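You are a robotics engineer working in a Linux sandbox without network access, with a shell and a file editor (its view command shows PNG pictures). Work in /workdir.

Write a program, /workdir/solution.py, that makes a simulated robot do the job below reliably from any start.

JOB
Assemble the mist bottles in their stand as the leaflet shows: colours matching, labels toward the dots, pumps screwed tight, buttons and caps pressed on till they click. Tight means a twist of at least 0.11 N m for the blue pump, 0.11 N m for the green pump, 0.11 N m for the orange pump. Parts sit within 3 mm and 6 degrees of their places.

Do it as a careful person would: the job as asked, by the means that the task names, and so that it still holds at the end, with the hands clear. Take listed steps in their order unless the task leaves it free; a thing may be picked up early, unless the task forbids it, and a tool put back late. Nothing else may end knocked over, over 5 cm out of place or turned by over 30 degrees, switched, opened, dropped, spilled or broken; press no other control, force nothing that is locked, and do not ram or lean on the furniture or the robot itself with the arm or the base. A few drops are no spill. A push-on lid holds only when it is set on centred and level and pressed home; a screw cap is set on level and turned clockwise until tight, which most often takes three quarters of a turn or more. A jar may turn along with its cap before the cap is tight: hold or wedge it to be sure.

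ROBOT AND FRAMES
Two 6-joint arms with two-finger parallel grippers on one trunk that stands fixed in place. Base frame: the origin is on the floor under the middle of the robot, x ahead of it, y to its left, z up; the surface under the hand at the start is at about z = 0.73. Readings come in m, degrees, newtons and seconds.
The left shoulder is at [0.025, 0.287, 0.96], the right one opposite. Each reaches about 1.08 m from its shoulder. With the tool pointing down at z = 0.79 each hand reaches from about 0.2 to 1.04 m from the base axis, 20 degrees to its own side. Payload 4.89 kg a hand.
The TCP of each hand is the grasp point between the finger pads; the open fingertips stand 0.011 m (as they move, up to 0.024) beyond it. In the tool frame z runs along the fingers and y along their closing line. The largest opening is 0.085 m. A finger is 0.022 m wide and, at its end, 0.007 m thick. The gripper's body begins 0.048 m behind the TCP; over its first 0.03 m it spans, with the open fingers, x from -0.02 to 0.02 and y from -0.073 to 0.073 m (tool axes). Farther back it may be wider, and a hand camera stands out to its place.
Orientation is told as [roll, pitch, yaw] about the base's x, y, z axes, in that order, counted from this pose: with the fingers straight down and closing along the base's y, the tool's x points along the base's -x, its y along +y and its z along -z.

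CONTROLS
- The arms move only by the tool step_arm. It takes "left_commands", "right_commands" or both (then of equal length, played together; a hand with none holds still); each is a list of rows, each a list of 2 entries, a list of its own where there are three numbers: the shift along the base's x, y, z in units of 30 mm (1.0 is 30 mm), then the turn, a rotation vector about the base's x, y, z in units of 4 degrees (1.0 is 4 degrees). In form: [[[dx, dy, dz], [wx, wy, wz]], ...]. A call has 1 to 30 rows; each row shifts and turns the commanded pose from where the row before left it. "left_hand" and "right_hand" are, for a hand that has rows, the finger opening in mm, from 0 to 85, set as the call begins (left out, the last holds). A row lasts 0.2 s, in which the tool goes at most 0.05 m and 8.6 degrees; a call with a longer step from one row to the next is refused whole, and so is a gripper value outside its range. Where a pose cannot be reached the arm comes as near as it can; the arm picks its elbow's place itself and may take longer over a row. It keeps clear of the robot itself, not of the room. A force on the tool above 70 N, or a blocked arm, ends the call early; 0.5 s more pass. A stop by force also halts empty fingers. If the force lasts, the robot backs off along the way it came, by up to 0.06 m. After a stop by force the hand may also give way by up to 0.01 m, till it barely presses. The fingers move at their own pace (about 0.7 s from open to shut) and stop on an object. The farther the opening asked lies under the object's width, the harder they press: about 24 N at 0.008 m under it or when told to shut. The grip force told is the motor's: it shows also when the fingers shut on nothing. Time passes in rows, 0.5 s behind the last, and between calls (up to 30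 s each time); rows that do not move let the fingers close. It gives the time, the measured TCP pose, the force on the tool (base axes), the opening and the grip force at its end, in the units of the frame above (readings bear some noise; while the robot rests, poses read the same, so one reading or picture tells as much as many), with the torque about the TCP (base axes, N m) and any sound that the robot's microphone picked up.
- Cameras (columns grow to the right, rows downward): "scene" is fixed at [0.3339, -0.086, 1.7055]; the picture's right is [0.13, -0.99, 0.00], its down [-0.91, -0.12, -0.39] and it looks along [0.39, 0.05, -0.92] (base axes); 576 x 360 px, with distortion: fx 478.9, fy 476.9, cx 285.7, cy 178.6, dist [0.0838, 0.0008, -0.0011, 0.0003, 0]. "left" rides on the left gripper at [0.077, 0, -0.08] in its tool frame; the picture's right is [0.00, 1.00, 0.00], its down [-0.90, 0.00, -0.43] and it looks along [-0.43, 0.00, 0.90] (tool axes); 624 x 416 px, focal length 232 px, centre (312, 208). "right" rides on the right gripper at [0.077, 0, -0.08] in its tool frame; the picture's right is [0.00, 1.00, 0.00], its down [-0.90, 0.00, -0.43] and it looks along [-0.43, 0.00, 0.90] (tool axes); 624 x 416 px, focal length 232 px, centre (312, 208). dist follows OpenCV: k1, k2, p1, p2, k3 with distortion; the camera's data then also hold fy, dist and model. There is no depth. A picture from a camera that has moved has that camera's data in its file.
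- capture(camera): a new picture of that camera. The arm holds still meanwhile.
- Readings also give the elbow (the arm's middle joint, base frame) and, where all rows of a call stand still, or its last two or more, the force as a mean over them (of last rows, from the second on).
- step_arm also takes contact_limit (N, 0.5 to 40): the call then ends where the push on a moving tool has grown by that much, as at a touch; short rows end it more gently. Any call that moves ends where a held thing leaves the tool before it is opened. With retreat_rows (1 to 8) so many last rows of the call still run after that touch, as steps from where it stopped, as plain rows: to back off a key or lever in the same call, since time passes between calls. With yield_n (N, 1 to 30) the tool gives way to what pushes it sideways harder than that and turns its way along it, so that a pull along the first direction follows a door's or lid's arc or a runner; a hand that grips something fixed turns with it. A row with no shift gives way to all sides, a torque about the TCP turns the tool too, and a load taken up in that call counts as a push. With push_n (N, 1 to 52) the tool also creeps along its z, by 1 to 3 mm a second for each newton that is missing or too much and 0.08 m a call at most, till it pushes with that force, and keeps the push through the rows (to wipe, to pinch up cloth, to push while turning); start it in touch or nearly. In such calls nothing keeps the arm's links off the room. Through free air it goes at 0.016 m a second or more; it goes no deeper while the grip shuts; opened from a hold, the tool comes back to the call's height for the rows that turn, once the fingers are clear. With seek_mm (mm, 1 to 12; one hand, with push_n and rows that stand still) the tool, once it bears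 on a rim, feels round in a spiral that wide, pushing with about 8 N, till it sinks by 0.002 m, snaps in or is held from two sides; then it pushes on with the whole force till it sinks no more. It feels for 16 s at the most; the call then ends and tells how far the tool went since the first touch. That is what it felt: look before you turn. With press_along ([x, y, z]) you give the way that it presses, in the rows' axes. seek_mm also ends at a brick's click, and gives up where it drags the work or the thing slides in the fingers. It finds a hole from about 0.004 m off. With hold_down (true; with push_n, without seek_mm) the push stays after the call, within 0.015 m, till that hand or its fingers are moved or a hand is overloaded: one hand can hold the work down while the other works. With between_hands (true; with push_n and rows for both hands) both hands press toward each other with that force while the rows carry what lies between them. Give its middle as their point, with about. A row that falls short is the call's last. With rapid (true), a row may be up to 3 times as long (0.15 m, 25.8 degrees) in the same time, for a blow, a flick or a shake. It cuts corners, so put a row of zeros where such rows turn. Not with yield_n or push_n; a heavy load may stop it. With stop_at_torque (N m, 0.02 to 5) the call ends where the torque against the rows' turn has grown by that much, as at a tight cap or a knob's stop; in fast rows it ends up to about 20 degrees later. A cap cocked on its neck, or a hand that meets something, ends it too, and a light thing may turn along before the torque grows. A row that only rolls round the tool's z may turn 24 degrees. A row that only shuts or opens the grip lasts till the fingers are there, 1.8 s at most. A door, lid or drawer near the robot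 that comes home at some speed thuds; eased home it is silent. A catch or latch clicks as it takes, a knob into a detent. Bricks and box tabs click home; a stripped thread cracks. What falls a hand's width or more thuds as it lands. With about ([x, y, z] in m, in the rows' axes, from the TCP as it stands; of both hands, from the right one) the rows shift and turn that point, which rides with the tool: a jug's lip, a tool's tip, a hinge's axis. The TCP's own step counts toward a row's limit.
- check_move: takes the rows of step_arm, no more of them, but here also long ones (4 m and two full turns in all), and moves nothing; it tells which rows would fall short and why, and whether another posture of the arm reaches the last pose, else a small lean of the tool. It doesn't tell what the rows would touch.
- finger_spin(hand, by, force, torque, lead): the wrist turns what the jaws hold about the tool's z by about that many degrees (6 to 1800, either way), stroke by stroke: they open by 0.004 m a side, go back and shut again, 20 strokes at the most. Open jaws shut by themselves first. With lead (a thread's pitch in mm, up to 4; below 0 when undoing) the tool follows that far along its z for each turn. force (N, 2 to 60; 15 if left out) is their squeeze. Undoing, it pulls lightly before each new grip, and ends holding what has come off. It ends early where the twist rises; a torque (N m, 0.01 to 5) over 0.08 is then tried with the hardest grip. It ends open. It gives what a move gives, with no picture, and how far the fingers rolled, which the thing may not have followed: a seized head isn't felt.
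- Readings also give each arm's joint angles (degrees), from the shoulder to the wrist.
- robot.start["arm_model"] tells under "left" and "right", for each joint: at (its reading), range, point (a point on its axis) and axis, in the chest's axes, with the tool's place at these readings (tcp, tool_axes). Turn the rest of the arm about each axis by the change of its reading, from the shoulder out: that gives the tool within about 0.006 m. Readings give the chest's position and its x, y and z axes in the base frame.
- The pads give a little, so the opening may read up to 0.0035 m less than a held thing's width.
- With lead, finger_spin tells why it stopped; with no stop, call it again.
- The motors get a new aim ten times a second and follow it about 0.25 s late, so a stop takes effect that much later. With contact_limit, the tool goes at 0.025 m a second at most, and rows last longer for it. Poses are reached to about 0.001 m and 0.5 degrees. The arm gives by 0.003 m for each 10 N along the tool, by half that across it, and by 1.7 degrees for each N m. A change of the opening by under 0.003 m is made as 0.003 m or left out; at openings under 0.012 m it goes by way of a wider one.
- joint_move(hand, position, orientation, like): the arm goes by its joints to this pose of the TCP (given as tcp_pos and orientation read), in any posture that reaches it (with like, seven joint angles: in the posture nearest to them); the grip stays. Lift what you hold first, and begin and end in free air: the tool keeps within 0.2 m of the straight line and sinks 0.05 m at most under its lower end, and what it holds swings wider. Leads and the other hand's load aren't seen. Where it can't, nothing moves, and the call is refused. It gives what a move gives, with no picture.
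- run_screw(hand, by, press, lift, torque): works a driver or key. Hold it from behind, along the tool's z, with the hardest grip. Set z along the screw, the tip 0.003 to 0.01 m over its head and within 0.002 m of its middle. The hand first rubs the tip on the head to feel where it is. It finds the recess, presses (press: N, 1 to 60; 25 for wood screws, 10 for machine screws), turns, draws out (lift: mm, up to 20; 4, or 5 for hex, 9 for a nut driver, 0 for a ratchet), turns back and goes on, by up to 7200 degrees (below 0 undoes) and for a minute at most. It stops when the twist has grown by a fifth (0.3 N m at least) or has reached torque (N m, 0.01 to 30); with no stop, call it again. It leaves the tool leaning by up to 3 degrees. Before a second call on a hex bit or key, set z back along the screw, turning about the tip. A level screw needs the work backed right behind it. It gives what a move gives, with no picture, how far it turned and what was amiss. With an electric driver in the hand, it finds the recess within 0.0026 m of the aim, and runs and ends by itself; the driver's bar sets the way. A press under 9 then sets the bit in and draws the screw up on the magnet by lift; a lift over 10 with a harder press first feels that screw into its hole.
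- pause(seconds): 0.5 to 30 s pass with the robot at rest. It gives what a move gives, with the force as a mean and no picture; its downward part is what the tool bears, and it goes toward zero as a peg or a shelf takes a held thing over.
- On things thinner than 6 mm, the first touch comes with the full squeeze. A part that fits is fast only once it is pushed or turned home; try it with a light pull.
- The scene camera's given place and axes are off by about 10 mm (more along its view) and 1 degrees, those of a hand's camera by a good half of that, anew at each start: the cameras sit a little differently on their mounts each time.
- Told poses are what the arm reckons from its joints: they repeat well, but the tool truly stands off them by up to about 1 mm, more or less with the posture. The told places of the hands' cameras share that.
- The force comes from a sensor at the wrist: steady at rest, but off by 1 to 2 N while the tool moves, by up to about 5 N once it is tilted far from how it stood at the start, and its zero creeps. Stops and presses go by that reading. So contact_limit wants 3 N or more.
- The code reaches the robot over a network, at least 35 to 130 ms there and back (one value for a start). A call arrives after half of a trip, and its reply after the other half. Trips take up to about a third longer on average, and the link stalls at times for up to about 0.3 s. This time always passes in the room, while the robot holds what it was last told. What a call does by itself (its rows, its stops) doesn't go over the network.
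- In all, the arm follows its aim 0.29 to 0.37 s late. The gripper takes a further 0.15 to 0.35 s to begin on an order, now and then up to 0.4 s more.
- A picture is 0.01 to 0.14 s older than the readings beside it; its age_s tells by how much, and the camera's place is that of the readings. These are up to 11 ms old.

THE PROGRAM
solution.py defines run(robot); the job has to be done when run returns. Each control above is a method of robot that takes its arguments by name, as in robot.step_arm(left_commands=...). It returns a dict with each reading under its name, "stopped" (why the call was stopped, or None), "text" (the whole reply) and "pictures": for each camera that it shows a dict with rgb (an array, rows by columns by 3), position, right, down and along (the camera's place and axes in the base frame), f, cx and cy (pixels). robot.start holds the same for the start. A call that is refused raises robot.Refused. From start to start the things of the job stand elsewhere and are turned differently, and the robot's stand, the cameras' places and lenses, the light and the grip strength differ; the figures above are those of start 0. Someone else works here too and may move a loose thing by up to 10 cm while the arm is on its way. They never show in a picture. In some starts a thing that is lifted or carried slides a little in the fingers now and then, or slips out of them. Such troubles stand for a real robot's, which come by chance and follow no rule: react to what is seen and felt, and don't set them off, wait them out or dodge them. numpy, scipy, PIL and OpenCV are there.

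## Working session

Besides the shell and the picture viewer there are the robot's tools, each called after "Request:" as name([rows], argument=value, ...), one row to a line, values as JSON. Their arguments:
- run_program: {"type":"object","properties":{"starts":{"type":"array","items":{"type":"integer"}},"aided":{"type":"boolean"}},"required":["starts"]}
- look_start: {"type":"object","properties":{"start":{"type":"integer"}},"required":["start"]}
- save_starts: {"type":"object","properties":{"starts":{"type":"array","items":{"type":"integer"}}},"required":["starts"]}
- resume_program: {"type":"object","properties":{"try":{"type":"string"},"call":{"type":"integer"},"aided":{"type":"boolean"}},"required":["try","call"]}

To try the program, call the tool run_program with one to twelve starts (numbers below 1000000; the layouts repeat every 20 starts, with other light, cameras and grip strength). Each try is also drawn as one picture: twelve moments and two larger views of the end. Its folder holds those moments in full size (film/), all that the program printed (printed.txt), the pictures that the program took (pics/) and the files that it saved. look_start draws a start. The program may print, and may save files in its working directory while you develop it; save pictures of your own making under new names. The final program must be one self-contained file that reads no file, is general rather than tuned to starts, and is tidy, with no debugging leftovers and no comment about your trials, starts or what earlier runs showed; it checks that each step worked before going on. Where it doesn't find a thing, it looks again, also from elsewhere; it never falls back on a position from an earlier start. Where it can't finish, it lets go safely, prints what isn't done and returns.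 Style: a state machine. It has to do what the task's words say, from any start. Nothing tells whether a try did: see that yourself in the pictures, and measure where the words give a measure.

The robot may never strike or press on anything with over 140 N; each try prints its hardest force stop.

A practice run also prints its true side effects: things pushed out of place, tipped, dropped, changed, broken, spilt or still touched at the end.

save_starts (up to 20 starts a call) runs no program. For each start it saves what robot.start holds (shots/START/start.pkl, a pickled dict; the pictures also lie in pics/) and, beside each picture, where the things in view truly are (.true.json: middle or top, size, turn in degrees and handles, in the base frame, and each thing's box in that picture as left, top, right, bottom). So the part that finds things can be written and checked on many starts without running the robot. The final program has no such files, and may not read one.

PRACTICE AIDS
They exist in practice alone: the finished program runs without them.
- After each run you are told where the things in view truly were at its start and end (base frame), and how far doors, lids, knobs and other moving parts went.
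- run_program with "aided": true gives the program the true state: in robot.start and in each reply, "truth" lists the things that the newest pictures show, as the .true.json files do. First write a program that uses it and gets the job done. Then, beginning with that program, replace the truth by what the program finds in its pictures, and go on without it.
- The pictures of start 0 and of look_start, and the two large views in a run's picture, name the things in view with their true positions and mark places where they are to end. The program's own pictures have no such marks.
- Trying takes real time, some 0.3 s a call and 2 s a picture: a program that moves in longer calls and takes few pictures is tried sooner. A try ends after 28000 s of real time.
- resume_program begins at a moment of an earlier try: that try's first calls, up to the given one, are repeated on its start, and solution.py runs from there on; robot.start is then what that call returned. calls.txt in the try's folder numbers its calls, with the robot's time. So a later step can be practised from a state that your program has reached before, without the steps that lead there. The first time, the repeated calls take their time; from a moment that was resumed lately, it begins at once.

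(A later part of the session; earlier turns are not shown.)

View /workdir/dev/sheet_scene0.png

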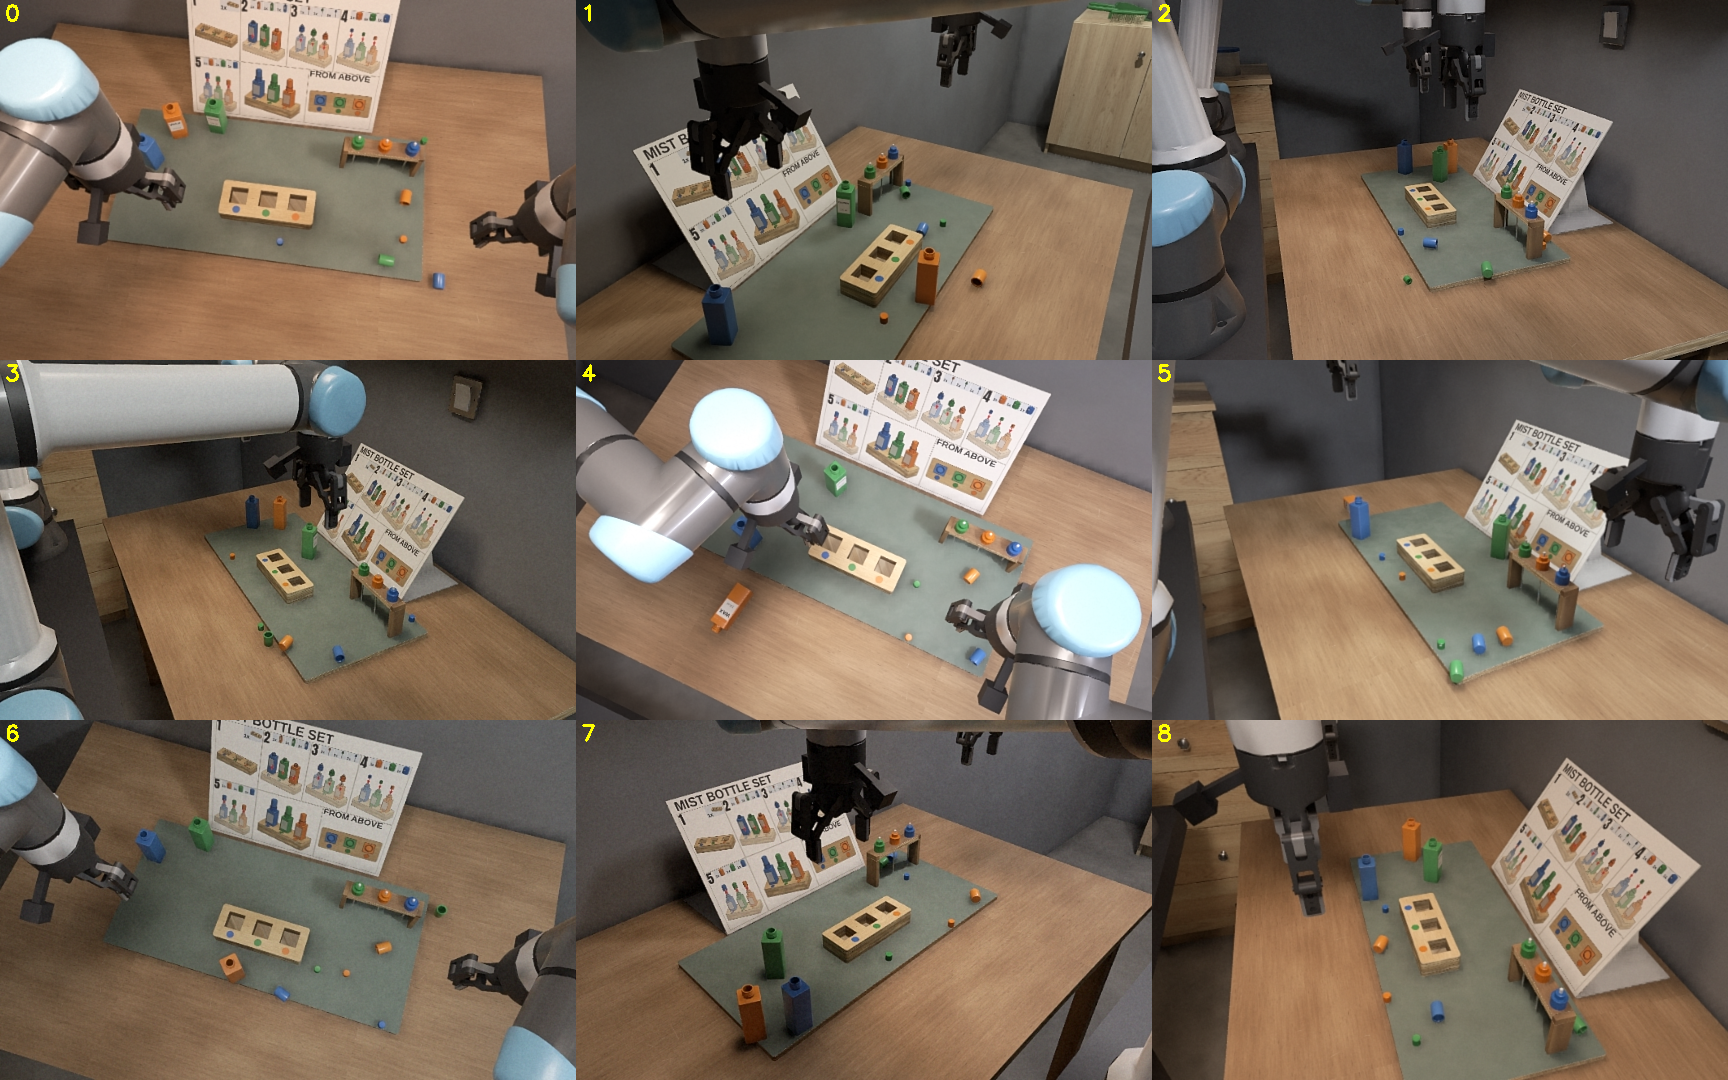

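View /workdir/dev/sheet_scene1.png

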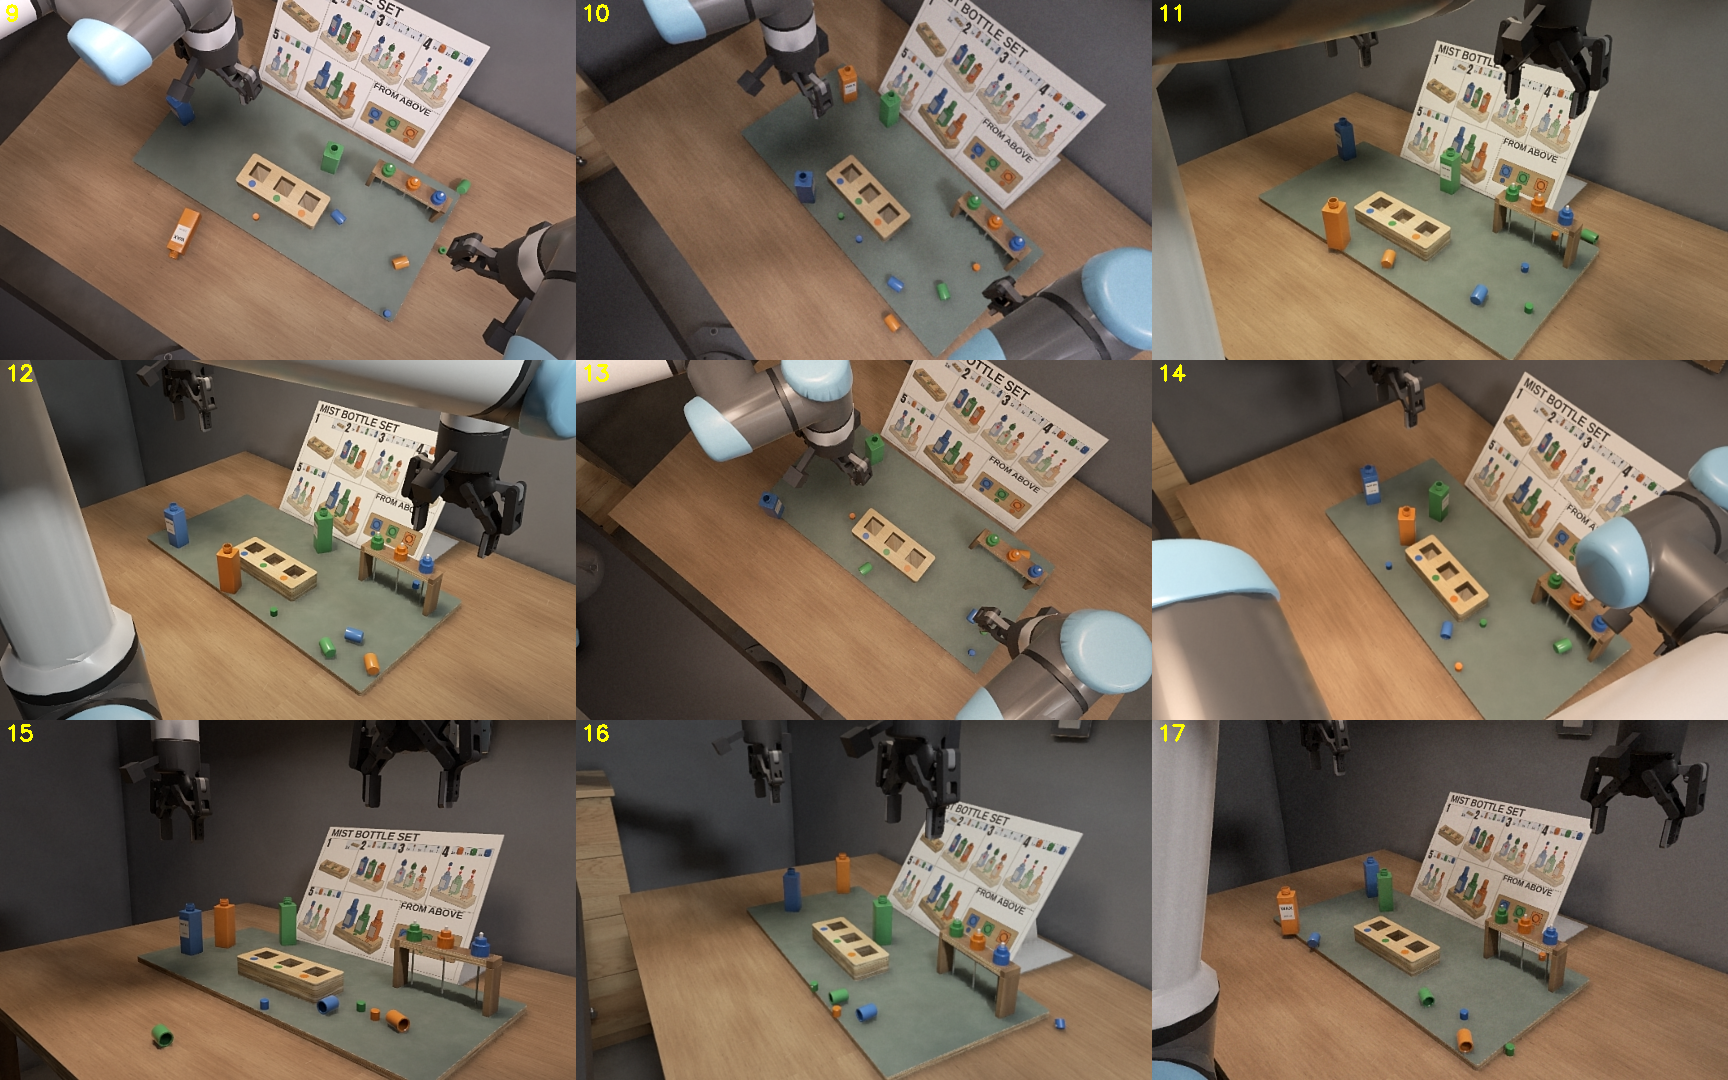

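```bash
cd /workdir && cat > dev/list.py <<'E'
import pickle, numpy as np, cv2, json,sys
for s in map(int,sys.argv[1:]):
    T={}
    for cam in ['scene','left','right']:
        for t in json.load(open(f'shots/{s}/pics/000_{cam}.true.json'))['things']: T[t['name']]=t
    b=T['mist bottle board']['centre']
    print(s,'board',b[:2],T['mist bottle board']['yaw'],'stand',np.round(np.array(T['bottle stand']['centre'])-b,3)[:2],T['bottle stand']['yaw'], [ (c,np.round(np.array(T[c+' pump']['centre'])-b,3)[:2].tolist()) for c in ['blue','green','orange'] if c+' pump' in T], [n for n in T if not any(k in n for k in ['mist bottle','pump','button','cap','stand'])])
    for k in ['mist bottle','spray button','dust cap']:
        o='   '+k[-6:]
        for c in ['blue','green','orange']:
            t=T.get(c+' '+k)
            if t is None: o+='   MISSING   '; continue
            o+=' | %.3f %.3f %.3f y%4d t%3d'%(t['centre'][0]-b[0],t['centre'][1]-b[1],t['centre'][2],t['yaw'],t['tilt'])
        print(o)
E
python3 dev/list.py $(seq 0 19)
```

```text
0 board [0.715, 0.0] -90.0 stand [-0.046  0.   ] -90.0 [('blue', [0.085, -0.28]), ('green', [0.085, -0.17]), ('orange', [0.085, -0.225])] []
   bottle | 0.029 0.267 0.795 y 159 t  0 | 0.135 0.142 0.795 y -95 t  0 | 0.111 0.228 0.795 y -68 t  0
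   button | -0.120 -0.036 0.749 y  77 t  0 | 0.158 -0.325 0.749 y -97 t  0 | -0.080 -0.288 0.749 y-135 t  0
   st cap | -0.155 -0.362 0.741 y -92 t 90 | -0.130 -0.255 0.753 y  88 t 90 | 0.013 -0.289 0.753 y 173 t 90
1 board [0.615, 0.0] -90.0 stand [-0.046  0.   ] -90.0 [('blue', [0.085, -0.28]), ('green', [0.085, -0.17]), ('orange', [0.085, -0.225])] []
   bottle | 0.096 0.275 0.795 y 116 t  0 | 0.101 -0.094 0.795 y-163 t  0 | -0.147 0.026 0.795 y -73 t  0
   button | 0.057 -0.315 0.749 y -32 t  0 | -0.087 -0.196 0.749 y 111 t  0 | -0.110 0.114 0.749 y -39 t  0
   st cap | -0.061 -0.142 0.753 y -97 t 90 | 0.042 -0.264 0.753 y 143 t 90 | -0.211 -0.075 0.741 y   1 t 90
2 board [0.615, -0.05] -90.0 stand [-0.046  0.   ] -90.0 [('blue', [0.085, -0.28]), ('green', [0.085, -0.17]), ('orange', [0.085, -0.225])] []
   bottle | -0.024 0.292 0.795 y 121 t  0 | 0.056 0.191 0.795 y 125 t  0 | 0.112 0.249 0.795 y  92 t  0
   button | -0.152 -0.101 0.749 y 176 t  0 | -0.190 -0.281 0.737 y-169 t 90 | 0.123 -0.275 0.749 y 131 t  0
   st cap | -0.107 -0.183 0.753 y-123 t 90 | -0.037 -0.326 0.753 y 160 t 90 | 0.147 -0.241 0.753 y-176 t 90
3 board [0.665, 0.05] -90.0 stand [-0.046  0.   ] -90.0 [('blue', [0.085, -0.28]), ('green', [0.085, -0.17]), ('orange', [0.085, -0.225])] []
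   bottle | -0.001 0.308 0.795 y-133 t  0 | 0.072 0.073 0.795 y  38 t  0 | 0.073 0.264 0.795 y 137 t  0
   button | 0.151 -0.281 0.749 y  46 t  0 | -0.173 -0.135 0.737 y -43 t  0 | -0.129 0.162 0.749 y -70 t  0
   st cap | -0.066 -0.305 0.753 y 161 t 90 | -0.178 -0.188 0.744 y-168 t180 | -0.152 -0.225 0.753 y 120 t 90
4 board [0.665, 0.05] -90.0 stand [-0.046  0.   ] -90.0 [('blue', [0.085, -0.28]), ('green', [0.085, -0.17]), ('orange', [0.085, -0.225])] []
   bottle | -0.099 0.229 0.795 y 167 t  0 | 0.090 0.115 0.795 y -21 t  0 | -0.253 0.194 0.747 y  83 t 90
   button | -0.067 -0.303 0.749 y 171 t  0 | -0.040 -0.137 0.749 y -67 t  0 | -0.150 -0.165 0.749 y -71 t  0
   st cap | -0.126 -0.305 0.753 y-112 t 90 | 0.046 -0.360 0.744 y-101 t180 | 0.024 -0.235 0.753 y-105 t 90
5 board [0.665, 0.05] -90.0 stand [-0.046  0.   ] -90.0 [('blue', [0.085, -0.28]), ('green', [0.085, -0.17]), ('orange', [0.085, -0.225])] []
   bottle | -0.131 0.217 0.795 y 116 t  0 | 0.131 -0.024 0.795 y 127 t  0 | -0.091 0.397 0.747 y  91 t 90
   button | -0.126 0.083 0.749 y  28 t  0 | -0.145 -0.249 0.749 y -34 t  0 | -0.118 -0.016 0.749 y -81 t  0
   st cap | -0.089 -0.282 0.753 y 154 t 90 | -0.156 -0.322 0.753 y 152 t 90 | -0.036 -0.285 0.753 y 164 t 90
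6 board [0.665, -0.05] -90.0 stand [-0.046  0.   ] -90.0 [('blue', [0.085, -0.28]), ('green', [0.085, -0.17]), ('orange', [0.085, -0.225])] []
   bottle | 0.067 0.297 0.795 y 178 t  0 | 0.129 0.200 0.795 y  84 t  0 | -0.141 0.029 0.795 y-136 t  0
   button | -0.152 -0.292 0.749 y  77 t  0 | -0.082 -0.136 0.749 y  57 t  0 | -0.072 -0.197 0.749 y-130 t  0
   st cap | -0.155 -0.080 0.753 y-113 t 90 | 0.125 -0.358 0.744 y -84 t180 | 0.006 -0.258 0.753 y 128 t 90
7 board [0.665, 0.05] -90.0 stand [-0.046  0.   ] -90.0 [('blue', [0.085, -0.28]), ('green', [0.085, -0.17]), ('orange', [0.085, -0.225])] []
   bottle | -0.138 0.260 0.795 y  -4 t  0 | -0.006 0.211 0.795 y  46 t  0 | -0.100 0.323 0.795 y 152 t  0
   button | 0.042 -0.227 0.749 y 124 t  0 | -0.131 0.027 0.749 y 153 t  0 | -0.153 -0.150 0.749 y  12 t  0
   st cap | 0.131 -0.271 0.753 y 114 t 90 | 0.128 -0.230 0.753 y -79 t 90 | -0.132 -0.271 0.753 y -48 t 90
8 board [0.715, -0.05] -90.0 stand [-0.046  0.   ] -90.0 [('blue', [0.085, -0.28]), ('green', [0.085, -0.17]), ('orange', [0.085, -0.225])] []
   bottle | -0.135 0.167 0.795 y -96 t  0 | 0.018 0.195 0.795 y  56 t  0 | -0.008 0.293 0.795 y 142 t  0
   button | -0.112 0.105 0.749 y  80 t  0 | -0.126 -0.231 0.749 y  50 t  0 | -0.155 -0.133 0.749 y 119 t  0
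   st cap | -0.079 -0.188 0.753 y-102 t 90 | 0.136 -0.272 0.753 y -84 t 90 | -0.143 -0.003 0.753 y  58 t 90
9 board [0.665, 0.05] -90.0 stand [-0.046  0.   ] -90.0 [('blue', [0.085, -0.28]), ('green', [0.085, -0.17]), ('orange', [0.085, -0.225])] []
   bottle | -0.009 0.291 0.795 y-103 t  0 | 0.066 -0.054 0.795 y-169 t  0 | -0.237 0.130 0.747 y 101 t 90
   button | -0.150 -0.312 0.749 y  39 t  0 | 0.027 -0.351 0.737 y 147 t180 | -0.123 0.020 0.749 y 143 t  0
   st cap | -0.030 -0.130 0.753 y 165 t 90 | 0.175 -0.326 0.746 y  21 t 62 | -0.047 -0.287 0.753 y-130 t 90
10 board [0.665, 0.0] -90.0 stand [-0.046  0.   ] -90.0 [('blue', [0.085, -0.28]), ('green', [0.085, -0.17]), ('orange', [0.085, -0.225])] []
   bottle | -0.139 0.094 0.795 y  46 t  0 | 0.131 0.126 0.795 y 176 t  0 | 0.102 0.242 0.795 y -19 t  0
   button | -0.119 -0.058 0.749 y  41 t  0 | -0.115 0.007 0.749 y  39 t  0 | 0.025 -0.260 0.749 y 138 t  0
   st cap | -0.125 -0.179 0.753 y -79 t 90 | -0.062 -0.251 0.753 y-120 t 90 | -0.179 -0.229 0.741 y 177 t 90
11 board [0.615, 0.0] -90.0 stand [-0.046  0.   ] -90.0 [('blue', [0.085, -0.28]), ('green', [0.085, -0.17]), ('orange', [0.085, -0.225])] []
   bottle | 0.079 0.303 0.795 y-103 t  0 | 0.131 0.015 0.795 y -86 t  0 | -0.150 0.069 0.795 y-155 t  0
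   button | 0.016 -0.249 0.749 y-106 t  0 | -0.061 -0.302 0.749 y 178 t  0 | 0.130 -0.249 0.749 y-173 t  0
   st cap | -0.094 -0.224 0.753 y  13 t 90 | 0.180 -0.298 0.741 y  -4 t 90 | -0.129 -0.044 0.753 y  30 t 90
12 board [0.615, -0.05] -90.0 stand [-0.046  0.   ] -90.0 [('blue', [0.085, -0.28]), ('green', [0.085, -0.17]), ('orange', [0.085, -0.225])] []
   bottle | -0.120 0.247 0.795 y -84 t  0 | 0.102 -0.011 0.795 y-120 t  0 | -0.140 0.025 0.795 y 114 t  0
   button | 0.131 -0.242 0.749 y  41 t  0 | -0.133 -0.098 0.749 y  59 t  0 | -0.108 0.086 0.749 y 125 t  0
   st cap | -0.077 -0.249 0.753 y 114 t 90 | -0.133 -0.236 0.753 y  65 t 90 | -0.110 -0.313 0.753 y  50 t 90
13 board [0.615, -0.1] -90.0 stand [-0.046  0.   ] -90.0 [('blue', [0.085, -0.28]), ('green', [0.085, -0.17]), ('orange', [0.085, -0.225])] []
   bottle | -0.156 0.281 0.795 y  22 t  0 | 0.109 0.181 0.795 y 157 t  0 | 0.081 0.281 0.795 y 110 t  0
   button | -0.128 -0.292 0.749 y-117 t  0 | -0.073 -0.286 0.749 y 127 t  0 | -0.048 0.124 0.749 y -41 t  0
   st cap | -0.060 -0.248 0.753 y   0 t 90 | -0.130 0.016 0.753 y 165 t 90 | 0.131 -0.251 0.753 y 127 t 90
14 board [0.615, 0.0] -90.0 stand [-0.046  0.   ] -90.0 [('blue', [0.085, -0.28]), ('green', [0.085, -0.17]), ('orange', [0.085, -0.225])] []
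   bottle | -0.047 0.294 0.795 y -18 t  0 | 0.053 0.159 0.795 y  21 t  0 | -0.047 0.139 0.795 y  53 t  0
   button | -0.124 0.100 0.749 y-109 t  0 | -0.046 -0.127 0.749 y-144 t  0 | -0.142 -0.171 0.749 y  87 t  0
   st cap | -0.115 -0.098 0.753 y-142 t 90 | 0.044 -0.254 0.753 y -11 t 90 | -0.018 -0.372 0.741 y -75 t 90
15 board [0.715, -0.05] -90.0 stand [-0.046  0.   ] -90.0 [('blue', [0.085, -0.28]), ('green', [0.085, -0.17]), ('orange', [0.085, -0.225])] []
   bottle | -0.067 0.266 0.795 y -84 t  0 | 0.122 0.165 0.795 y  55 t  0 | 0.013 0.253 0.795 y 111 t  0
   button | -0.148 -0.048 0.749 y 161 t  0 | -0.048 -0.160 0.749 y  85 t  0 | -0.057 -0.192 0.749 y 100 t  0
   st cap | -0.086 -0.126 0.753 y 177 t 90 | -0.305 -0.007 0.741 y 169 t 90 | -0.058 -0.229 0.753 y-122 t 90
16 board [0.665, -0.05] -90.0 stand [-0.046  0.   ] -90.0 [('blue', [0.085, -0.28]), ('green', [0.085, -0.17]), ('orange', [0.085, -0.225])] []
   bottle | -0.060 0.265 0.795 y-126 t  0 | 0.041 0.012 0.795 y  72 t  0 | 0.102 0.313 0.795 y 158 t  0
   button | 0.148 -0.358 0.739 y  72 t135 | -0.159 -0.085 0.749 y -58 t  0 | -0.157 -0.171 0.749 y-175 t  0
   st cap | -0.118 -0.202 0.753 y-176 t 90 | -0.138 -0.140 0.753 y 177 t 90 | 0.126 -0.265 0.753 y -44 t 90
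17 board [0.615, 0.0] -90.0 stand [-0.046  0.   ] -90.0 [('blue', [0.085, -0.28]), ('green', [0.085, -0.17]), ('orange', [0.085, -0.225])] []
   bottle | 0.094 0.273 0.795 y  67 t  0 | 0.066 0.179 0.795 y 147 t  0 | -0.159 0.234 0.795 y -35 t  0
   button | -0.097 -0.245 0.749 y  91 t  0 | -0.095 -0.339 0.737 y  33 t  0 | 0.149 -0.229 0.749 y -72 t  0
   st cap | -0.154 0.144 0.753 y 137 t 90 | -0.115 -0.171 0.753 y 157 t 90 | -0.143 -0.290 0.753 y 140 t 90
18 board [0.615, 0.0] -90.0 stand [-0.046  0.   ] -90.0 [('blue', [0.085, -0.28]), ('green', [0.085, -0.17]), ('orange', [0.085, -0.225])] []
   bottle | -0.041 0.278 0.795 y   9 t  0 | 0.068 0.014 0.795 y  -2 t  0 | -0.137 0.261 0.795 y   9 t  0
   button | -0.138 -0.074 0.749 y-122 t  0 | -0.071 -0.200 0.749 y-125 t  0 | -0.125 -0.350 0.737 y-177 t 90
   st cap | 0.141 -0.225 0.753 y 140 t 90 | 0.045 -0.313 0.753 y 149 t 90 | -0.060 -0.317 0.753 y 174 t 90
19 board [0.665, 0.1] -90.0 stand [-0.046  0.   ] -90.0 [('blue', [0.085, -0.28]), ('green', [0.085, -0.17]), ('orange', [0.085, -0.225])] []
   bottle | -0.047 0.408 0.747 y  59 t 90 | 0.112 0.022 0.795 y 151 t  0 | -0.096 0.137 0.795 y 167 t  0
   button | -0.156 -0.194 0.749 y-122 t  0 | -0.147 -0.084 0.749 y-123 t  0 | -0.036 -0.348 0.737 y  -2 t 90
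   st cap | -0.153 0.023 0.753 y 158 t 90 | -0.063 -0.125 0.753 y -48 t 90 | 0.146 -0.273 0.753 y-180 t 90
```

```bash
cd /workdir && cat > dev/base.py <<'E'
import numpy as np, cv2, json
from scipy.spatial.transform import Rotation as Rot
R0=np.diag([-1.,1,-1])
def ori(r,p,y): return Rot.from_euler('xyz',[r,p,y],degrees=True).as_matrix()@R0
class H:
    def __init__(s,robot):
        s.r=robot; s.last=robot.start
    def pose(s,h): return np.array(s.last[h+'_tcp_pos']),ori(*s.last[h+'_orientation'])
    def move(s,h,p,R=None,grip=None,step=0.045,ang=8,hold=0,**kw):
        p0,Rc=s.pose(h)
        if R is None: R=Rc
        d=np.array(p)-p0; w=Rot.from_matrix(R@Rc.T).as_rotvec(degrees=True)
        n=int(max(1,np.ceil(np.linalg.norm(d)/step),np.ceil(np.linalg.norm(w)/ang)))
        rows=[[(d/n/0.03).tolist(),(w/n/4).tolist()]]*n+[[[0,0,0],[0,0,0]]]*hold
        while rows:
            a={h+'_commands':rows[:30]}; rows=rows[30:]
            if grip is not None: a[h+'_hand']=grip
            s.last=s.r.step_arm(**a,**kw)
            if s.last['stopped']: break
        return s.last
    def show(s,h,tag=''):
        l=s.last
        print(tag,'t',l['time'],l[h+'_tcp_pos'],l[h+'_orientation'],'F',l[h+'_contact_force'],'T',l[h+'_torque'],'op',l[h+'_opening'],l[h+'_grasp_force'],'stop',l['stopped'],l.get('sound'))
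E
cat dev/base.py - > solution.py <<'E'
def run(robot):
    h=H(robot)
    print(robot.start.keys()); print(robot.start.get('truth'))
    r=h.move('left',[0.6,0.3,1.1]); print(r['text']); print(r.keys(), r['pictures'].keys())
    for y in (-0.12,0.0,0.1):
        h.move('right',[0.90,y,1.0],ori(0,-60,0)); h.show('right')
        r=robot.capture(camera='right'); 
    print(r['text']); print(r.keys())
    for y in (0.1,0.0,-0.12):
        h.move('right',[0.86,y,0.9],ori(0,-60,0)); h.show('right')
        r=robot.capture(camera='right')
    h.move('right',[0.76,-0.12,0.95],ori(0,0,0)); h.show('right')
    h.move('right',[0.80,-0.225,0.91],ori(0,0,0)); h.show('right')
    r=robot.capture(camera='right')
    h.move('right',[0.74,-0.225,0.86],ori(0,-45,0)); h.show('right')
    r=robot.capture(camera='right')
    h.move('right',[0.68,-0.28,0.85],ori(0,0,0)); h.show('right')
    h.move('right',[0.66,-0.288,0.79],ori(0,0,0)); h.show('right')
    r=robot.capture(camera='right')
    h.move('right',[0.66,-0.2,0.85],ori(0,0,0)); h.show('right')
    h.move('right',[0.68,0,0.84],ori(0,0,0)); h.show('right')
    r=robot.capture(camera='right')
    h.move('right',[0.6,-0.3,1.0],ori(0,0,0)); h.show('right')
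    h.move('left',[0.80,0.2,0.9],ori(0,0,0)); h.show('left')
    r=robot.capture(camera='left')
E
```

```text
(no output)
```

Request:
run_program(starts=[0], aided=true)

```text
start 0: the program ran to its end; ended at 29 s after 27 calls; force stops 0; side effects: none; picture: runs/003_start0/film.png
truly, at the start (base frame, m): blue mist bottle middle [0.744, 0.267, 0.795], turned 159.0 degrees; green mist bottle middle [0.85, 0.142, 0.795], turned -95.0 degrees; orange mist bottle middle [0.826, 0.228, 0.795], turned -68.0 degrees; blue pump middle [0.8, -0.28, 0.807], turned -90.0 degrees; blue spray button middle [0.595, -0.036, 0.749], turned 77.0 degrees; blue dust cap middle [0.56, -0.362, 0.741], turned -92.0 degrees; green pump middle [0.8, -0.17, 0.807], turned -90.0 degrees; green spray button middle [0.873, -0.325, 0.749], turned -97.0 degrees; green dust cap middle [0.585, -0.255, 0.753], turned 88.0 degrees; orange pump middle [0.8, -0.225, 0.807], turned -90.0 degrees; orange spray button middle [0.635, -0.288, 0.749], turned -135.0 degrees; orange dust cap middle [0.728, -0.289, 0.753], turned 173.0 degrees; bottle stand middle [0.669, 0.0, 0.76], turned -90.0 degrees; mist bottle board middle [0.715, 0.0, 0.78], turned -90.0 degrees
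truly, at the end (base frame, m): blue mist bottle middle [0.744, 0.267, 0.795], turned 159.0 degrees; green mist bottle middle [0.85, 0.142, 0.795], turned -95.0 degrees; orange mist bottle middle [0.826, 0.228, 0.795], turned -68.0 degrees; blue pump middle [0.8, -0.28, 0.807], turned -90.0 degrees; blue spray button middle [0.595, -0.036, 0.749], turned 77.0 degrees; blue dust cap middle [0.56, -0.362, 0.741], turned -92.0 degrees; green pump middle [0.8, -0.17, 0.807], turned -90.0 degrees; green spray button middle [0.873, -0.325, 0.749], turned -97.0 degrees; green dust cap middle [0.585, -0.255, 0.753], turned 88.0 degrees; orange pump middle [0.8, -0.225, 0.807], turned -90.0 degrees; orange spray button middle [0.635, -0.288, 0.749], turned -135.0 degrees; orange dust cap middle [0.728, -0.289, 0.753], turned 173.0 degrees; mist bottle board middle [0.715, 0.0, 0.78], turned -90.0 degrees; bottle stand middle [0.669, 0.0, 0.76], turned -90.0 degrees; mist bottle leaflet middle [0.983, 0.0, 0.863], turned -90.0 degrees
truly, parts that move: light switch rocker turns from -7 (shut) to 7 (open) degrees: 7 at the start, 7 to 7 on the way, 7 at the end
 1.384]
left joints allow a turn about the tool's z of: [170.0, -170.0]
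chest position: [-0.0, -0.0002, 0.9601]
chest axes: [[1.0, 0.0, 0.0], [0.0, 1.0, 0.0], [0.0, 0.0, 1.0]]
dict_keys(['stopped', 'text', 'time', 'left_tcp_pos', 'left_orientation', 'left_contact_force', 'left_torque', 'left_opening', 'left_grasp_force', 'left_joint angles', 'left_elbow', 'right_tcp_pos', 'right_orientation', 'right_contact_force', 'right_torque', 'right_opening', 'right_grasp_force', 'right_joint angles', 'right_elbow', "left joints allow a turn about the tool's z of", 'chest position', 'chest axes', 'truth', 'pictures']) dict_keys([])
 t 4.4 [0.8995, -0.1199, 1.0007] [0.3, -59.6, -0.4] F [-0.3, 0.1, 1.4] T [-0.05, 0.14, -0.01] op 0.0853 0.0 stop None None
 t 6.0 [0.9007, 0.0004, 0.9991] [-0.5, -60.2, 0.5] F [-0.2, 0.1, 0.7] T [-0.04, 0.06, -0.03] op 0.0853 0.1 stop None None
 t 7.5 [0.9007, 0.0996, 1.0] [-0.4, -60.1, 0.3] F [0.3, 0.0, 0.6] T [-0.01, 0.13, 0.02] op 0.0853 0.1 stop None None
taken
dict_keys(['stopped', 'text', 'taken', 'truth', 'pictures'])
 t 8.9 [0.8594, 0.1002, 0.9002] [0.9, -60.1, -0.6] F [0.7, 0.1, 1.4] T [-0.02, 0.21, 0.01] op 0.0853 0.0 stop None None
 t 10.4 [0.8602, -0.0002, 0.8996] [-0.1, -59.8, 0.2] F [0.1, 0.3, 0.7] T [-0.05, 0.13, -0.03] op 0.0853 0.0 stop None None
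 t 11.9 [0.8597, -0.1202, 0.9] [-0.1, -60.4, 0.1] F [0.2, 0.6, 0.8] T [-0.08, 0.14, -0.08] op 0.0853 0.1 stop None None
 t 14.3 [0.7594, -0.1197, 0.9504] [0.0, 0.2, -0.1] F [0.1, 0.0, 0.4] T [0.03, 0.02, 0.02] op 0.0853 0.0 stop None None
 t 15.7 [0.8005, -0.2251, 0.909] [0.1, 0.3, -0.1] F [0.1, 0.0, 0.3] T [0.02, -0.01, 0.0] op 0.0853 0.1 stop None None
 t 17.7 [0.7395, -0.2255, 0.8599] [-0.5, -45.2, 0.2] F [0.3, 0.7, 1.0] T [-0.08, 0.15, -0.04] op 0.0853 0.0 stop None None
 t 19.8 [0.6802, -0.2796, 0.8505] [0.2, -0.1, 0.0] F [0.7, 0.5, -0.3] T [-0.02, 0.06, 0.02] op 0.0853 0.1 stop None None
 t 21.0 [0.6594, -0.2882, 0.7892] [-0.1, 0.0, 0.0] F [0.7, 0.1, 0.4] T [0.03, 0.1, 0.0] op 0.0853 0.1 stop None None
 t 22.4 [0.6606, -0.1998, 0.8504] [0.0, -0.1, 0.0] F [-0.1, -0.2, 0.2] T [0.06, -0.05, 0.02] op 0.0853 0.1 stop None None
 t 24.3 [0.6799, -0.0, 0.8399] [0.0, 0.0, 0.0] F [-0.3, -0.1, 0.2] T [0.01, -0.07, -0.02] op 0.0853 0.0 stop None None
 t 26.8 [0.5999, -0.2998, 0.9998] [0.3, -0.2, 0.0] F [-0.4, 0.3, 0.4] T [-0.04, -0.07, -0.01] op 0.0853 0.0 stop None None
 t 29.0 [0.8002, 0.2007, 0.8998] [0.1, 0.2, 0.0] F [0.0, 0.2, 0.1] T [-0.03, 0.01, 0.01] op 0.0853 0.0 stop None None
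```

```bash
cd /workdir && ls runs/003_start0 runs/003_start0/pics; head -c 5000 runs/003_start0/printed.txt | cut -c1-900; head -5 runs/003_start0/calls.txt | cut -c1-300
```

```text
runs/003_start0:
calls.txt
film
film.png
pics
printed.txt
solution.py

runs/003_start0/pics:
000_left.json
000_left.png
000_right.json
000_right.png
000_scene.json
000_scene.png
003_right.json
003_right.png
006_right.json
006_right.png
008_right.json
008_right.png
010_right.json
010_right.png
012_right.json
012_right.png
015_right.json
015_right.png
018_right.json
018_right.png
021_right.json
021_right.png
024_right.json
024_right.png
028_right.json
028_right.png
031_left.json
031_left.png
dict_keys(['stopped', 'text', 'time', 'left_tcp_pos', 'left_orientation', 'left_contact_force', 'left_torque', 'left_opening', 'left_grasp_force', 'left_joint angles', 'left_elbow', 'right_tcp_pos', 'right_orientation', 'right_contact_force', 'right_torque', 'right_opening', 'right_grasp_force', 'right_joint angles', 'right_elbow', 'chest position', 'chest axes', 'truth', 'pictures', 'arm_model'])
[{'name': 'blue mist bottle', 'centre': [0.744, 0.267, 0.795], 'size': [0.035, 0.035, 0.106], 'yaw': 159.0, 'tilt': 0, 'foot_top_z': [0.742, 0.848]}, {'name': 'green mist bottle', 'centre': [0.85, 0.142, 0.795], 'size': [0.035, 0.035, 0.106], 'yaw': -95.0, 'tilt': 0, 'foot_top_z': [0.742, 0.848]}, {'name': 'orange mist bottle', 'centre': [0.826, 0.228, 0.795], 'size': [0.035, 0.035, 0.106], 'yaw': -68.0, 'tilt': 0, 'foot_top_z': [0.742, 0.848]}, {'name': 'blue pump', 'centre': [0.8, -0.28, 0.807], 'size': [0.026, 0.026, 0.115], 'yaw': -90.0, 'tilt': 0, 'foot_top_z': [0.75, 0.865]}, {'name': 'blue spray button', 'centre': [0.595, -0.036, 0.749], 'size': [0.014, 0.014, 0.014], 'yaw': 77.0, 'tilt': 0, 'foot_top_z':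 [0.742, 0.756]}, {'name': 'blue dust cap', 'centre': [0.56, -0.362, 0.741], 'size': [0.022, 0.022, 0.029], 'yaw': -92.0, 'tilt': 90, 'foot_top_z': [0.727, 0.755]}, {'name': 'gree
time: 1.6
left_tcp_pos: [0.5998, 0.3001, 1.0996]
left_orientation: [-0.2, 0.0, 0.0]
left_contact_force: [0.1, 0.0, 0.0]
left_torque: [0.02, 0.01, 0.0]
left_opening: 0.0853
left_grasp_force: 0.1
left_joint angles: [-1.6, 6.3, 0.0, 89.7, 95.9, 89.8, -1.5]
left_elbow: [0.1069, 0.414, 1.382]
right_tcp_pos: [0.5693, -0.3937, 1.0017]
right_orientation: [0.0, 0.0, 0.0]
right_contact_force: [0.3, 0.0, 0.6]
right_torque: [0.0, 0.05, 0.01]
right_opening: 0.0853
right_grasp_force: 0.0
right_joint angles: [-12.3, 3.6, 0.0, 107.4, 110.9, 90.0, -12.3]
right_elbow: [0.0869, -0.4191, 1.384]
left joints allow a turn about the tool's z of: [170.0, -170.0]
chest position: [-0.0, -0.0002, 0.9601]
chest axes: [[1.0, 0.0, 0.0], [0.0, 1.0, 0.0], [0.0, 0.0, 1.0]]
dict_keys(['stopped', 'text', 'time', 'left_tcp_pos', 'left_orientation', 'left_contact_force', 'left_torque', 'left_opening', 'left_grasp_force', 'left_joint angles', 'left_elbow', 'right_tcp_pos', 'right_orientation', 'right_contact_force', 'right_torque', 'right_opening', 'right_grasp_force', 'right_joint angles', 'right_elbow', "left joints allow a turn about the tool's z of", 'chest position', 'chest axes', 'truth', 'pictures']) dict_keys([])
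 t 4.4 [0.8995, -0.1199, 1.0007] [0.3, -59.6, -0.4] F [-0.3, 0.1, 1.4] T [-0.05, 0.14, -0.01] op 0.0853 0.0 stop None None
 t 6.0 [0.9007, 0.0004, 0.9991] [-0.5, -60.2, 0.5] F [-0.2, 0.1, 0.7] T [-0.04, 0.06, -0.03] op 0.0853 0.1 stop None None
 t 7.5 [0.9007, 0.0996, 1.0] [-0.4, -60.1, 0.3] F [0.3, 0.0, 0.6] T [-0.01, 0.13, 0.02] op 0.0853 0.1 stop None None
taken
dict_keys(['stopped', 'text', 'taken', 'truth', 'pictures'])
 t 8.9 [0.8594, 0.1002, 0.9002] [0.9, -60.1, -0.6] F [0.7, 0.1, 1.4] T [-0.02, 0.21, 0.01] op 0.0853 0.0 stop None None
 t 10.4 [0.8602, -0.0002, 0.8996] [-0.1, -59.8, 0.2] F [0.1, 0.3, 0.7] T [-0.05, 0.13, -0.03] op 0.0853 0.0 stop None None
 t 11.9 [0.8597, -0.1202, 0.9] [-0.1, -60.4, 0.1] F [0.2, 0.6, 0.8] T [-0.08, 0.14, -0.08] op 0.0853 0.1 stop None None
 t 14.3 [0.7594, -0.1197, 0.9504] [0.0, 0.2, -0.1] F [0.1, 0.0, 0.4] T [0.03, 0.02, 0.02] op 0.0853 0.0 stop None None
 t 15.7 [0.8005, -0.2251, 0.909] [0.1, 0.3, -0.1] F [0.1, 0.0, 0.3] T [0.02, -0.01, 0.0] op 0.0853 0.1 stop None None
 t 17.7 [0.7395, -0.2255, 0.8599] [-0.5, -45.2, 0.2] F [0.3, 0.7, 1.0] T [-0.08, 0.15, -0.04] op 0.0853 0.0 stop None None
 t 19.8 [0.6802, -0.2796, 0.8505] [0.2, -0.1, 0.0] F [0.7, 0.5, -0.3] T [-0.02, 0.06, 0.02] op 0.0853 0.1 stop None None
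 t 21.0 [0.6594, -0.2882, 0.7892] [-0.1, 0.0, 0.0] F [0.7, 0.1, 0.4] 
1 1.6 s step_arm
2 4.4 s step_arm
3 4.5 s capture
4 6.0 s step_arm
5 6.1 s capture
```

View /workdir/runs/003_start0/film.png

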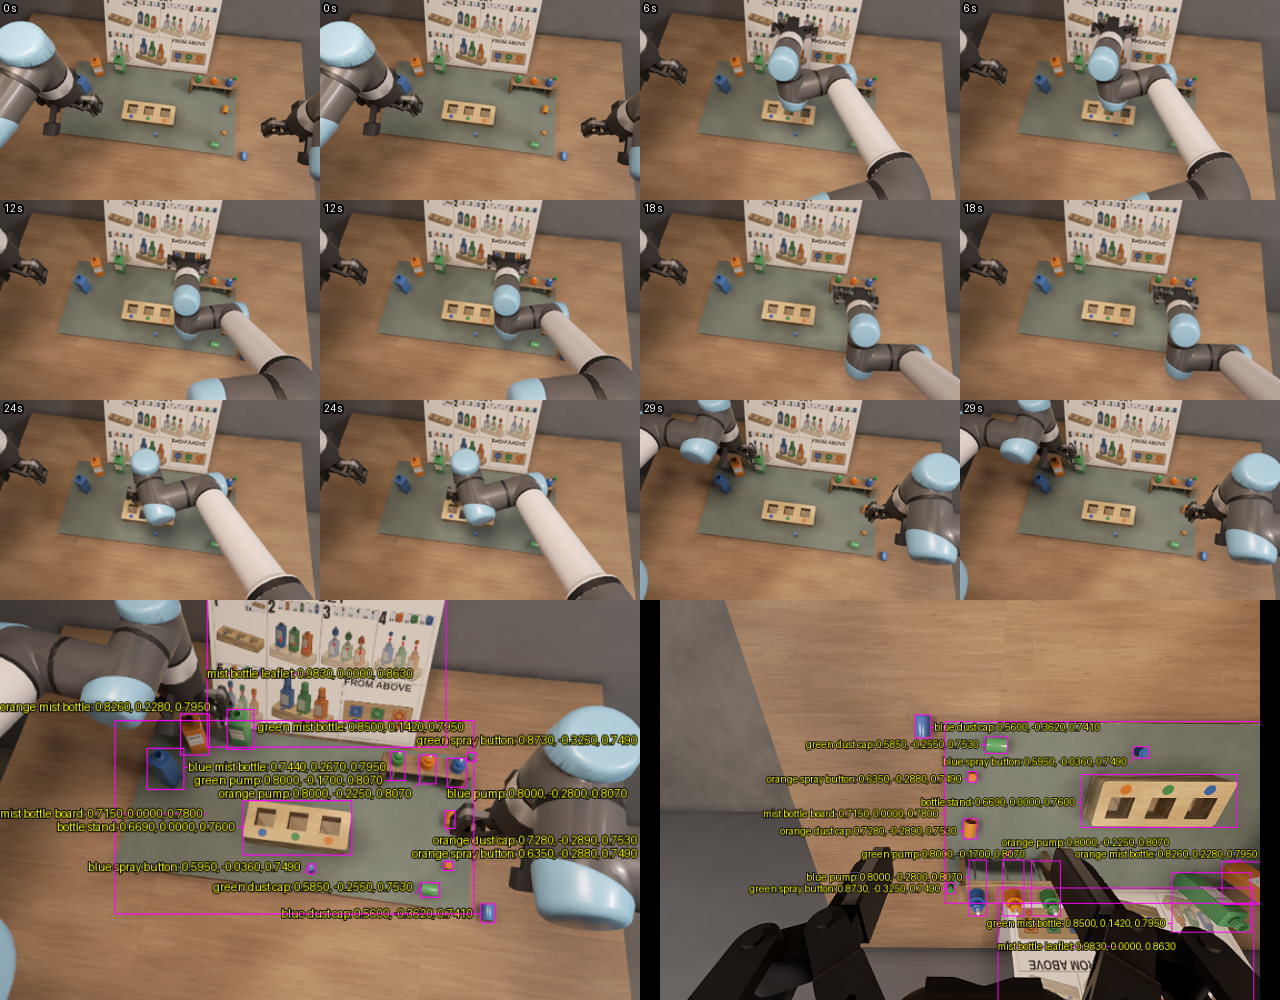

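```bash
cd /workdir && cat > dev/mont.py <<'E'
import sys,cv2,numpy as np,glob,os
# mont.py out cols scale rot files...
out,cols,sc,rot=sys.argv[1],int(sys.argv[2]),float(sys.argv[3]),int(sys.argv[4])
ims=[]
for f in sys.argv[5:]:
    im=cv2.imread(f)
    if rot: im=im[::-1,::-1]
    im=cv2.resize(im,(int(624*sc),int(416*sc)),interpolation=cv2.INTER_CUBIC)
    cv2.putText(im,os.path.basename(f)[:-4],(5,15),0,0.5,(0,255,255),1)
    ims.append(im)
while len(ims)%cols: ims.append(ims[0]*0)
cv2.imwrite(out,np.vstack([np.hstack(ims[i:i+cols]) for i in range(0,len(ims),cols)]))
E
P=runs/003_start0/pics; python3 dev/mont.py dev/m.png 2 1.5 1 $P/003_right.png $P/006_right.png $P/010_right.png $P/015_right.png;  python3 dev/mont.py dev/m2.png 2 1.4 1 $P/018_right.png $P/021_right.png $P/024_right.png $P/028_right.png $P/031_left.png $P/012_right.png
```

```text
(no output)
```

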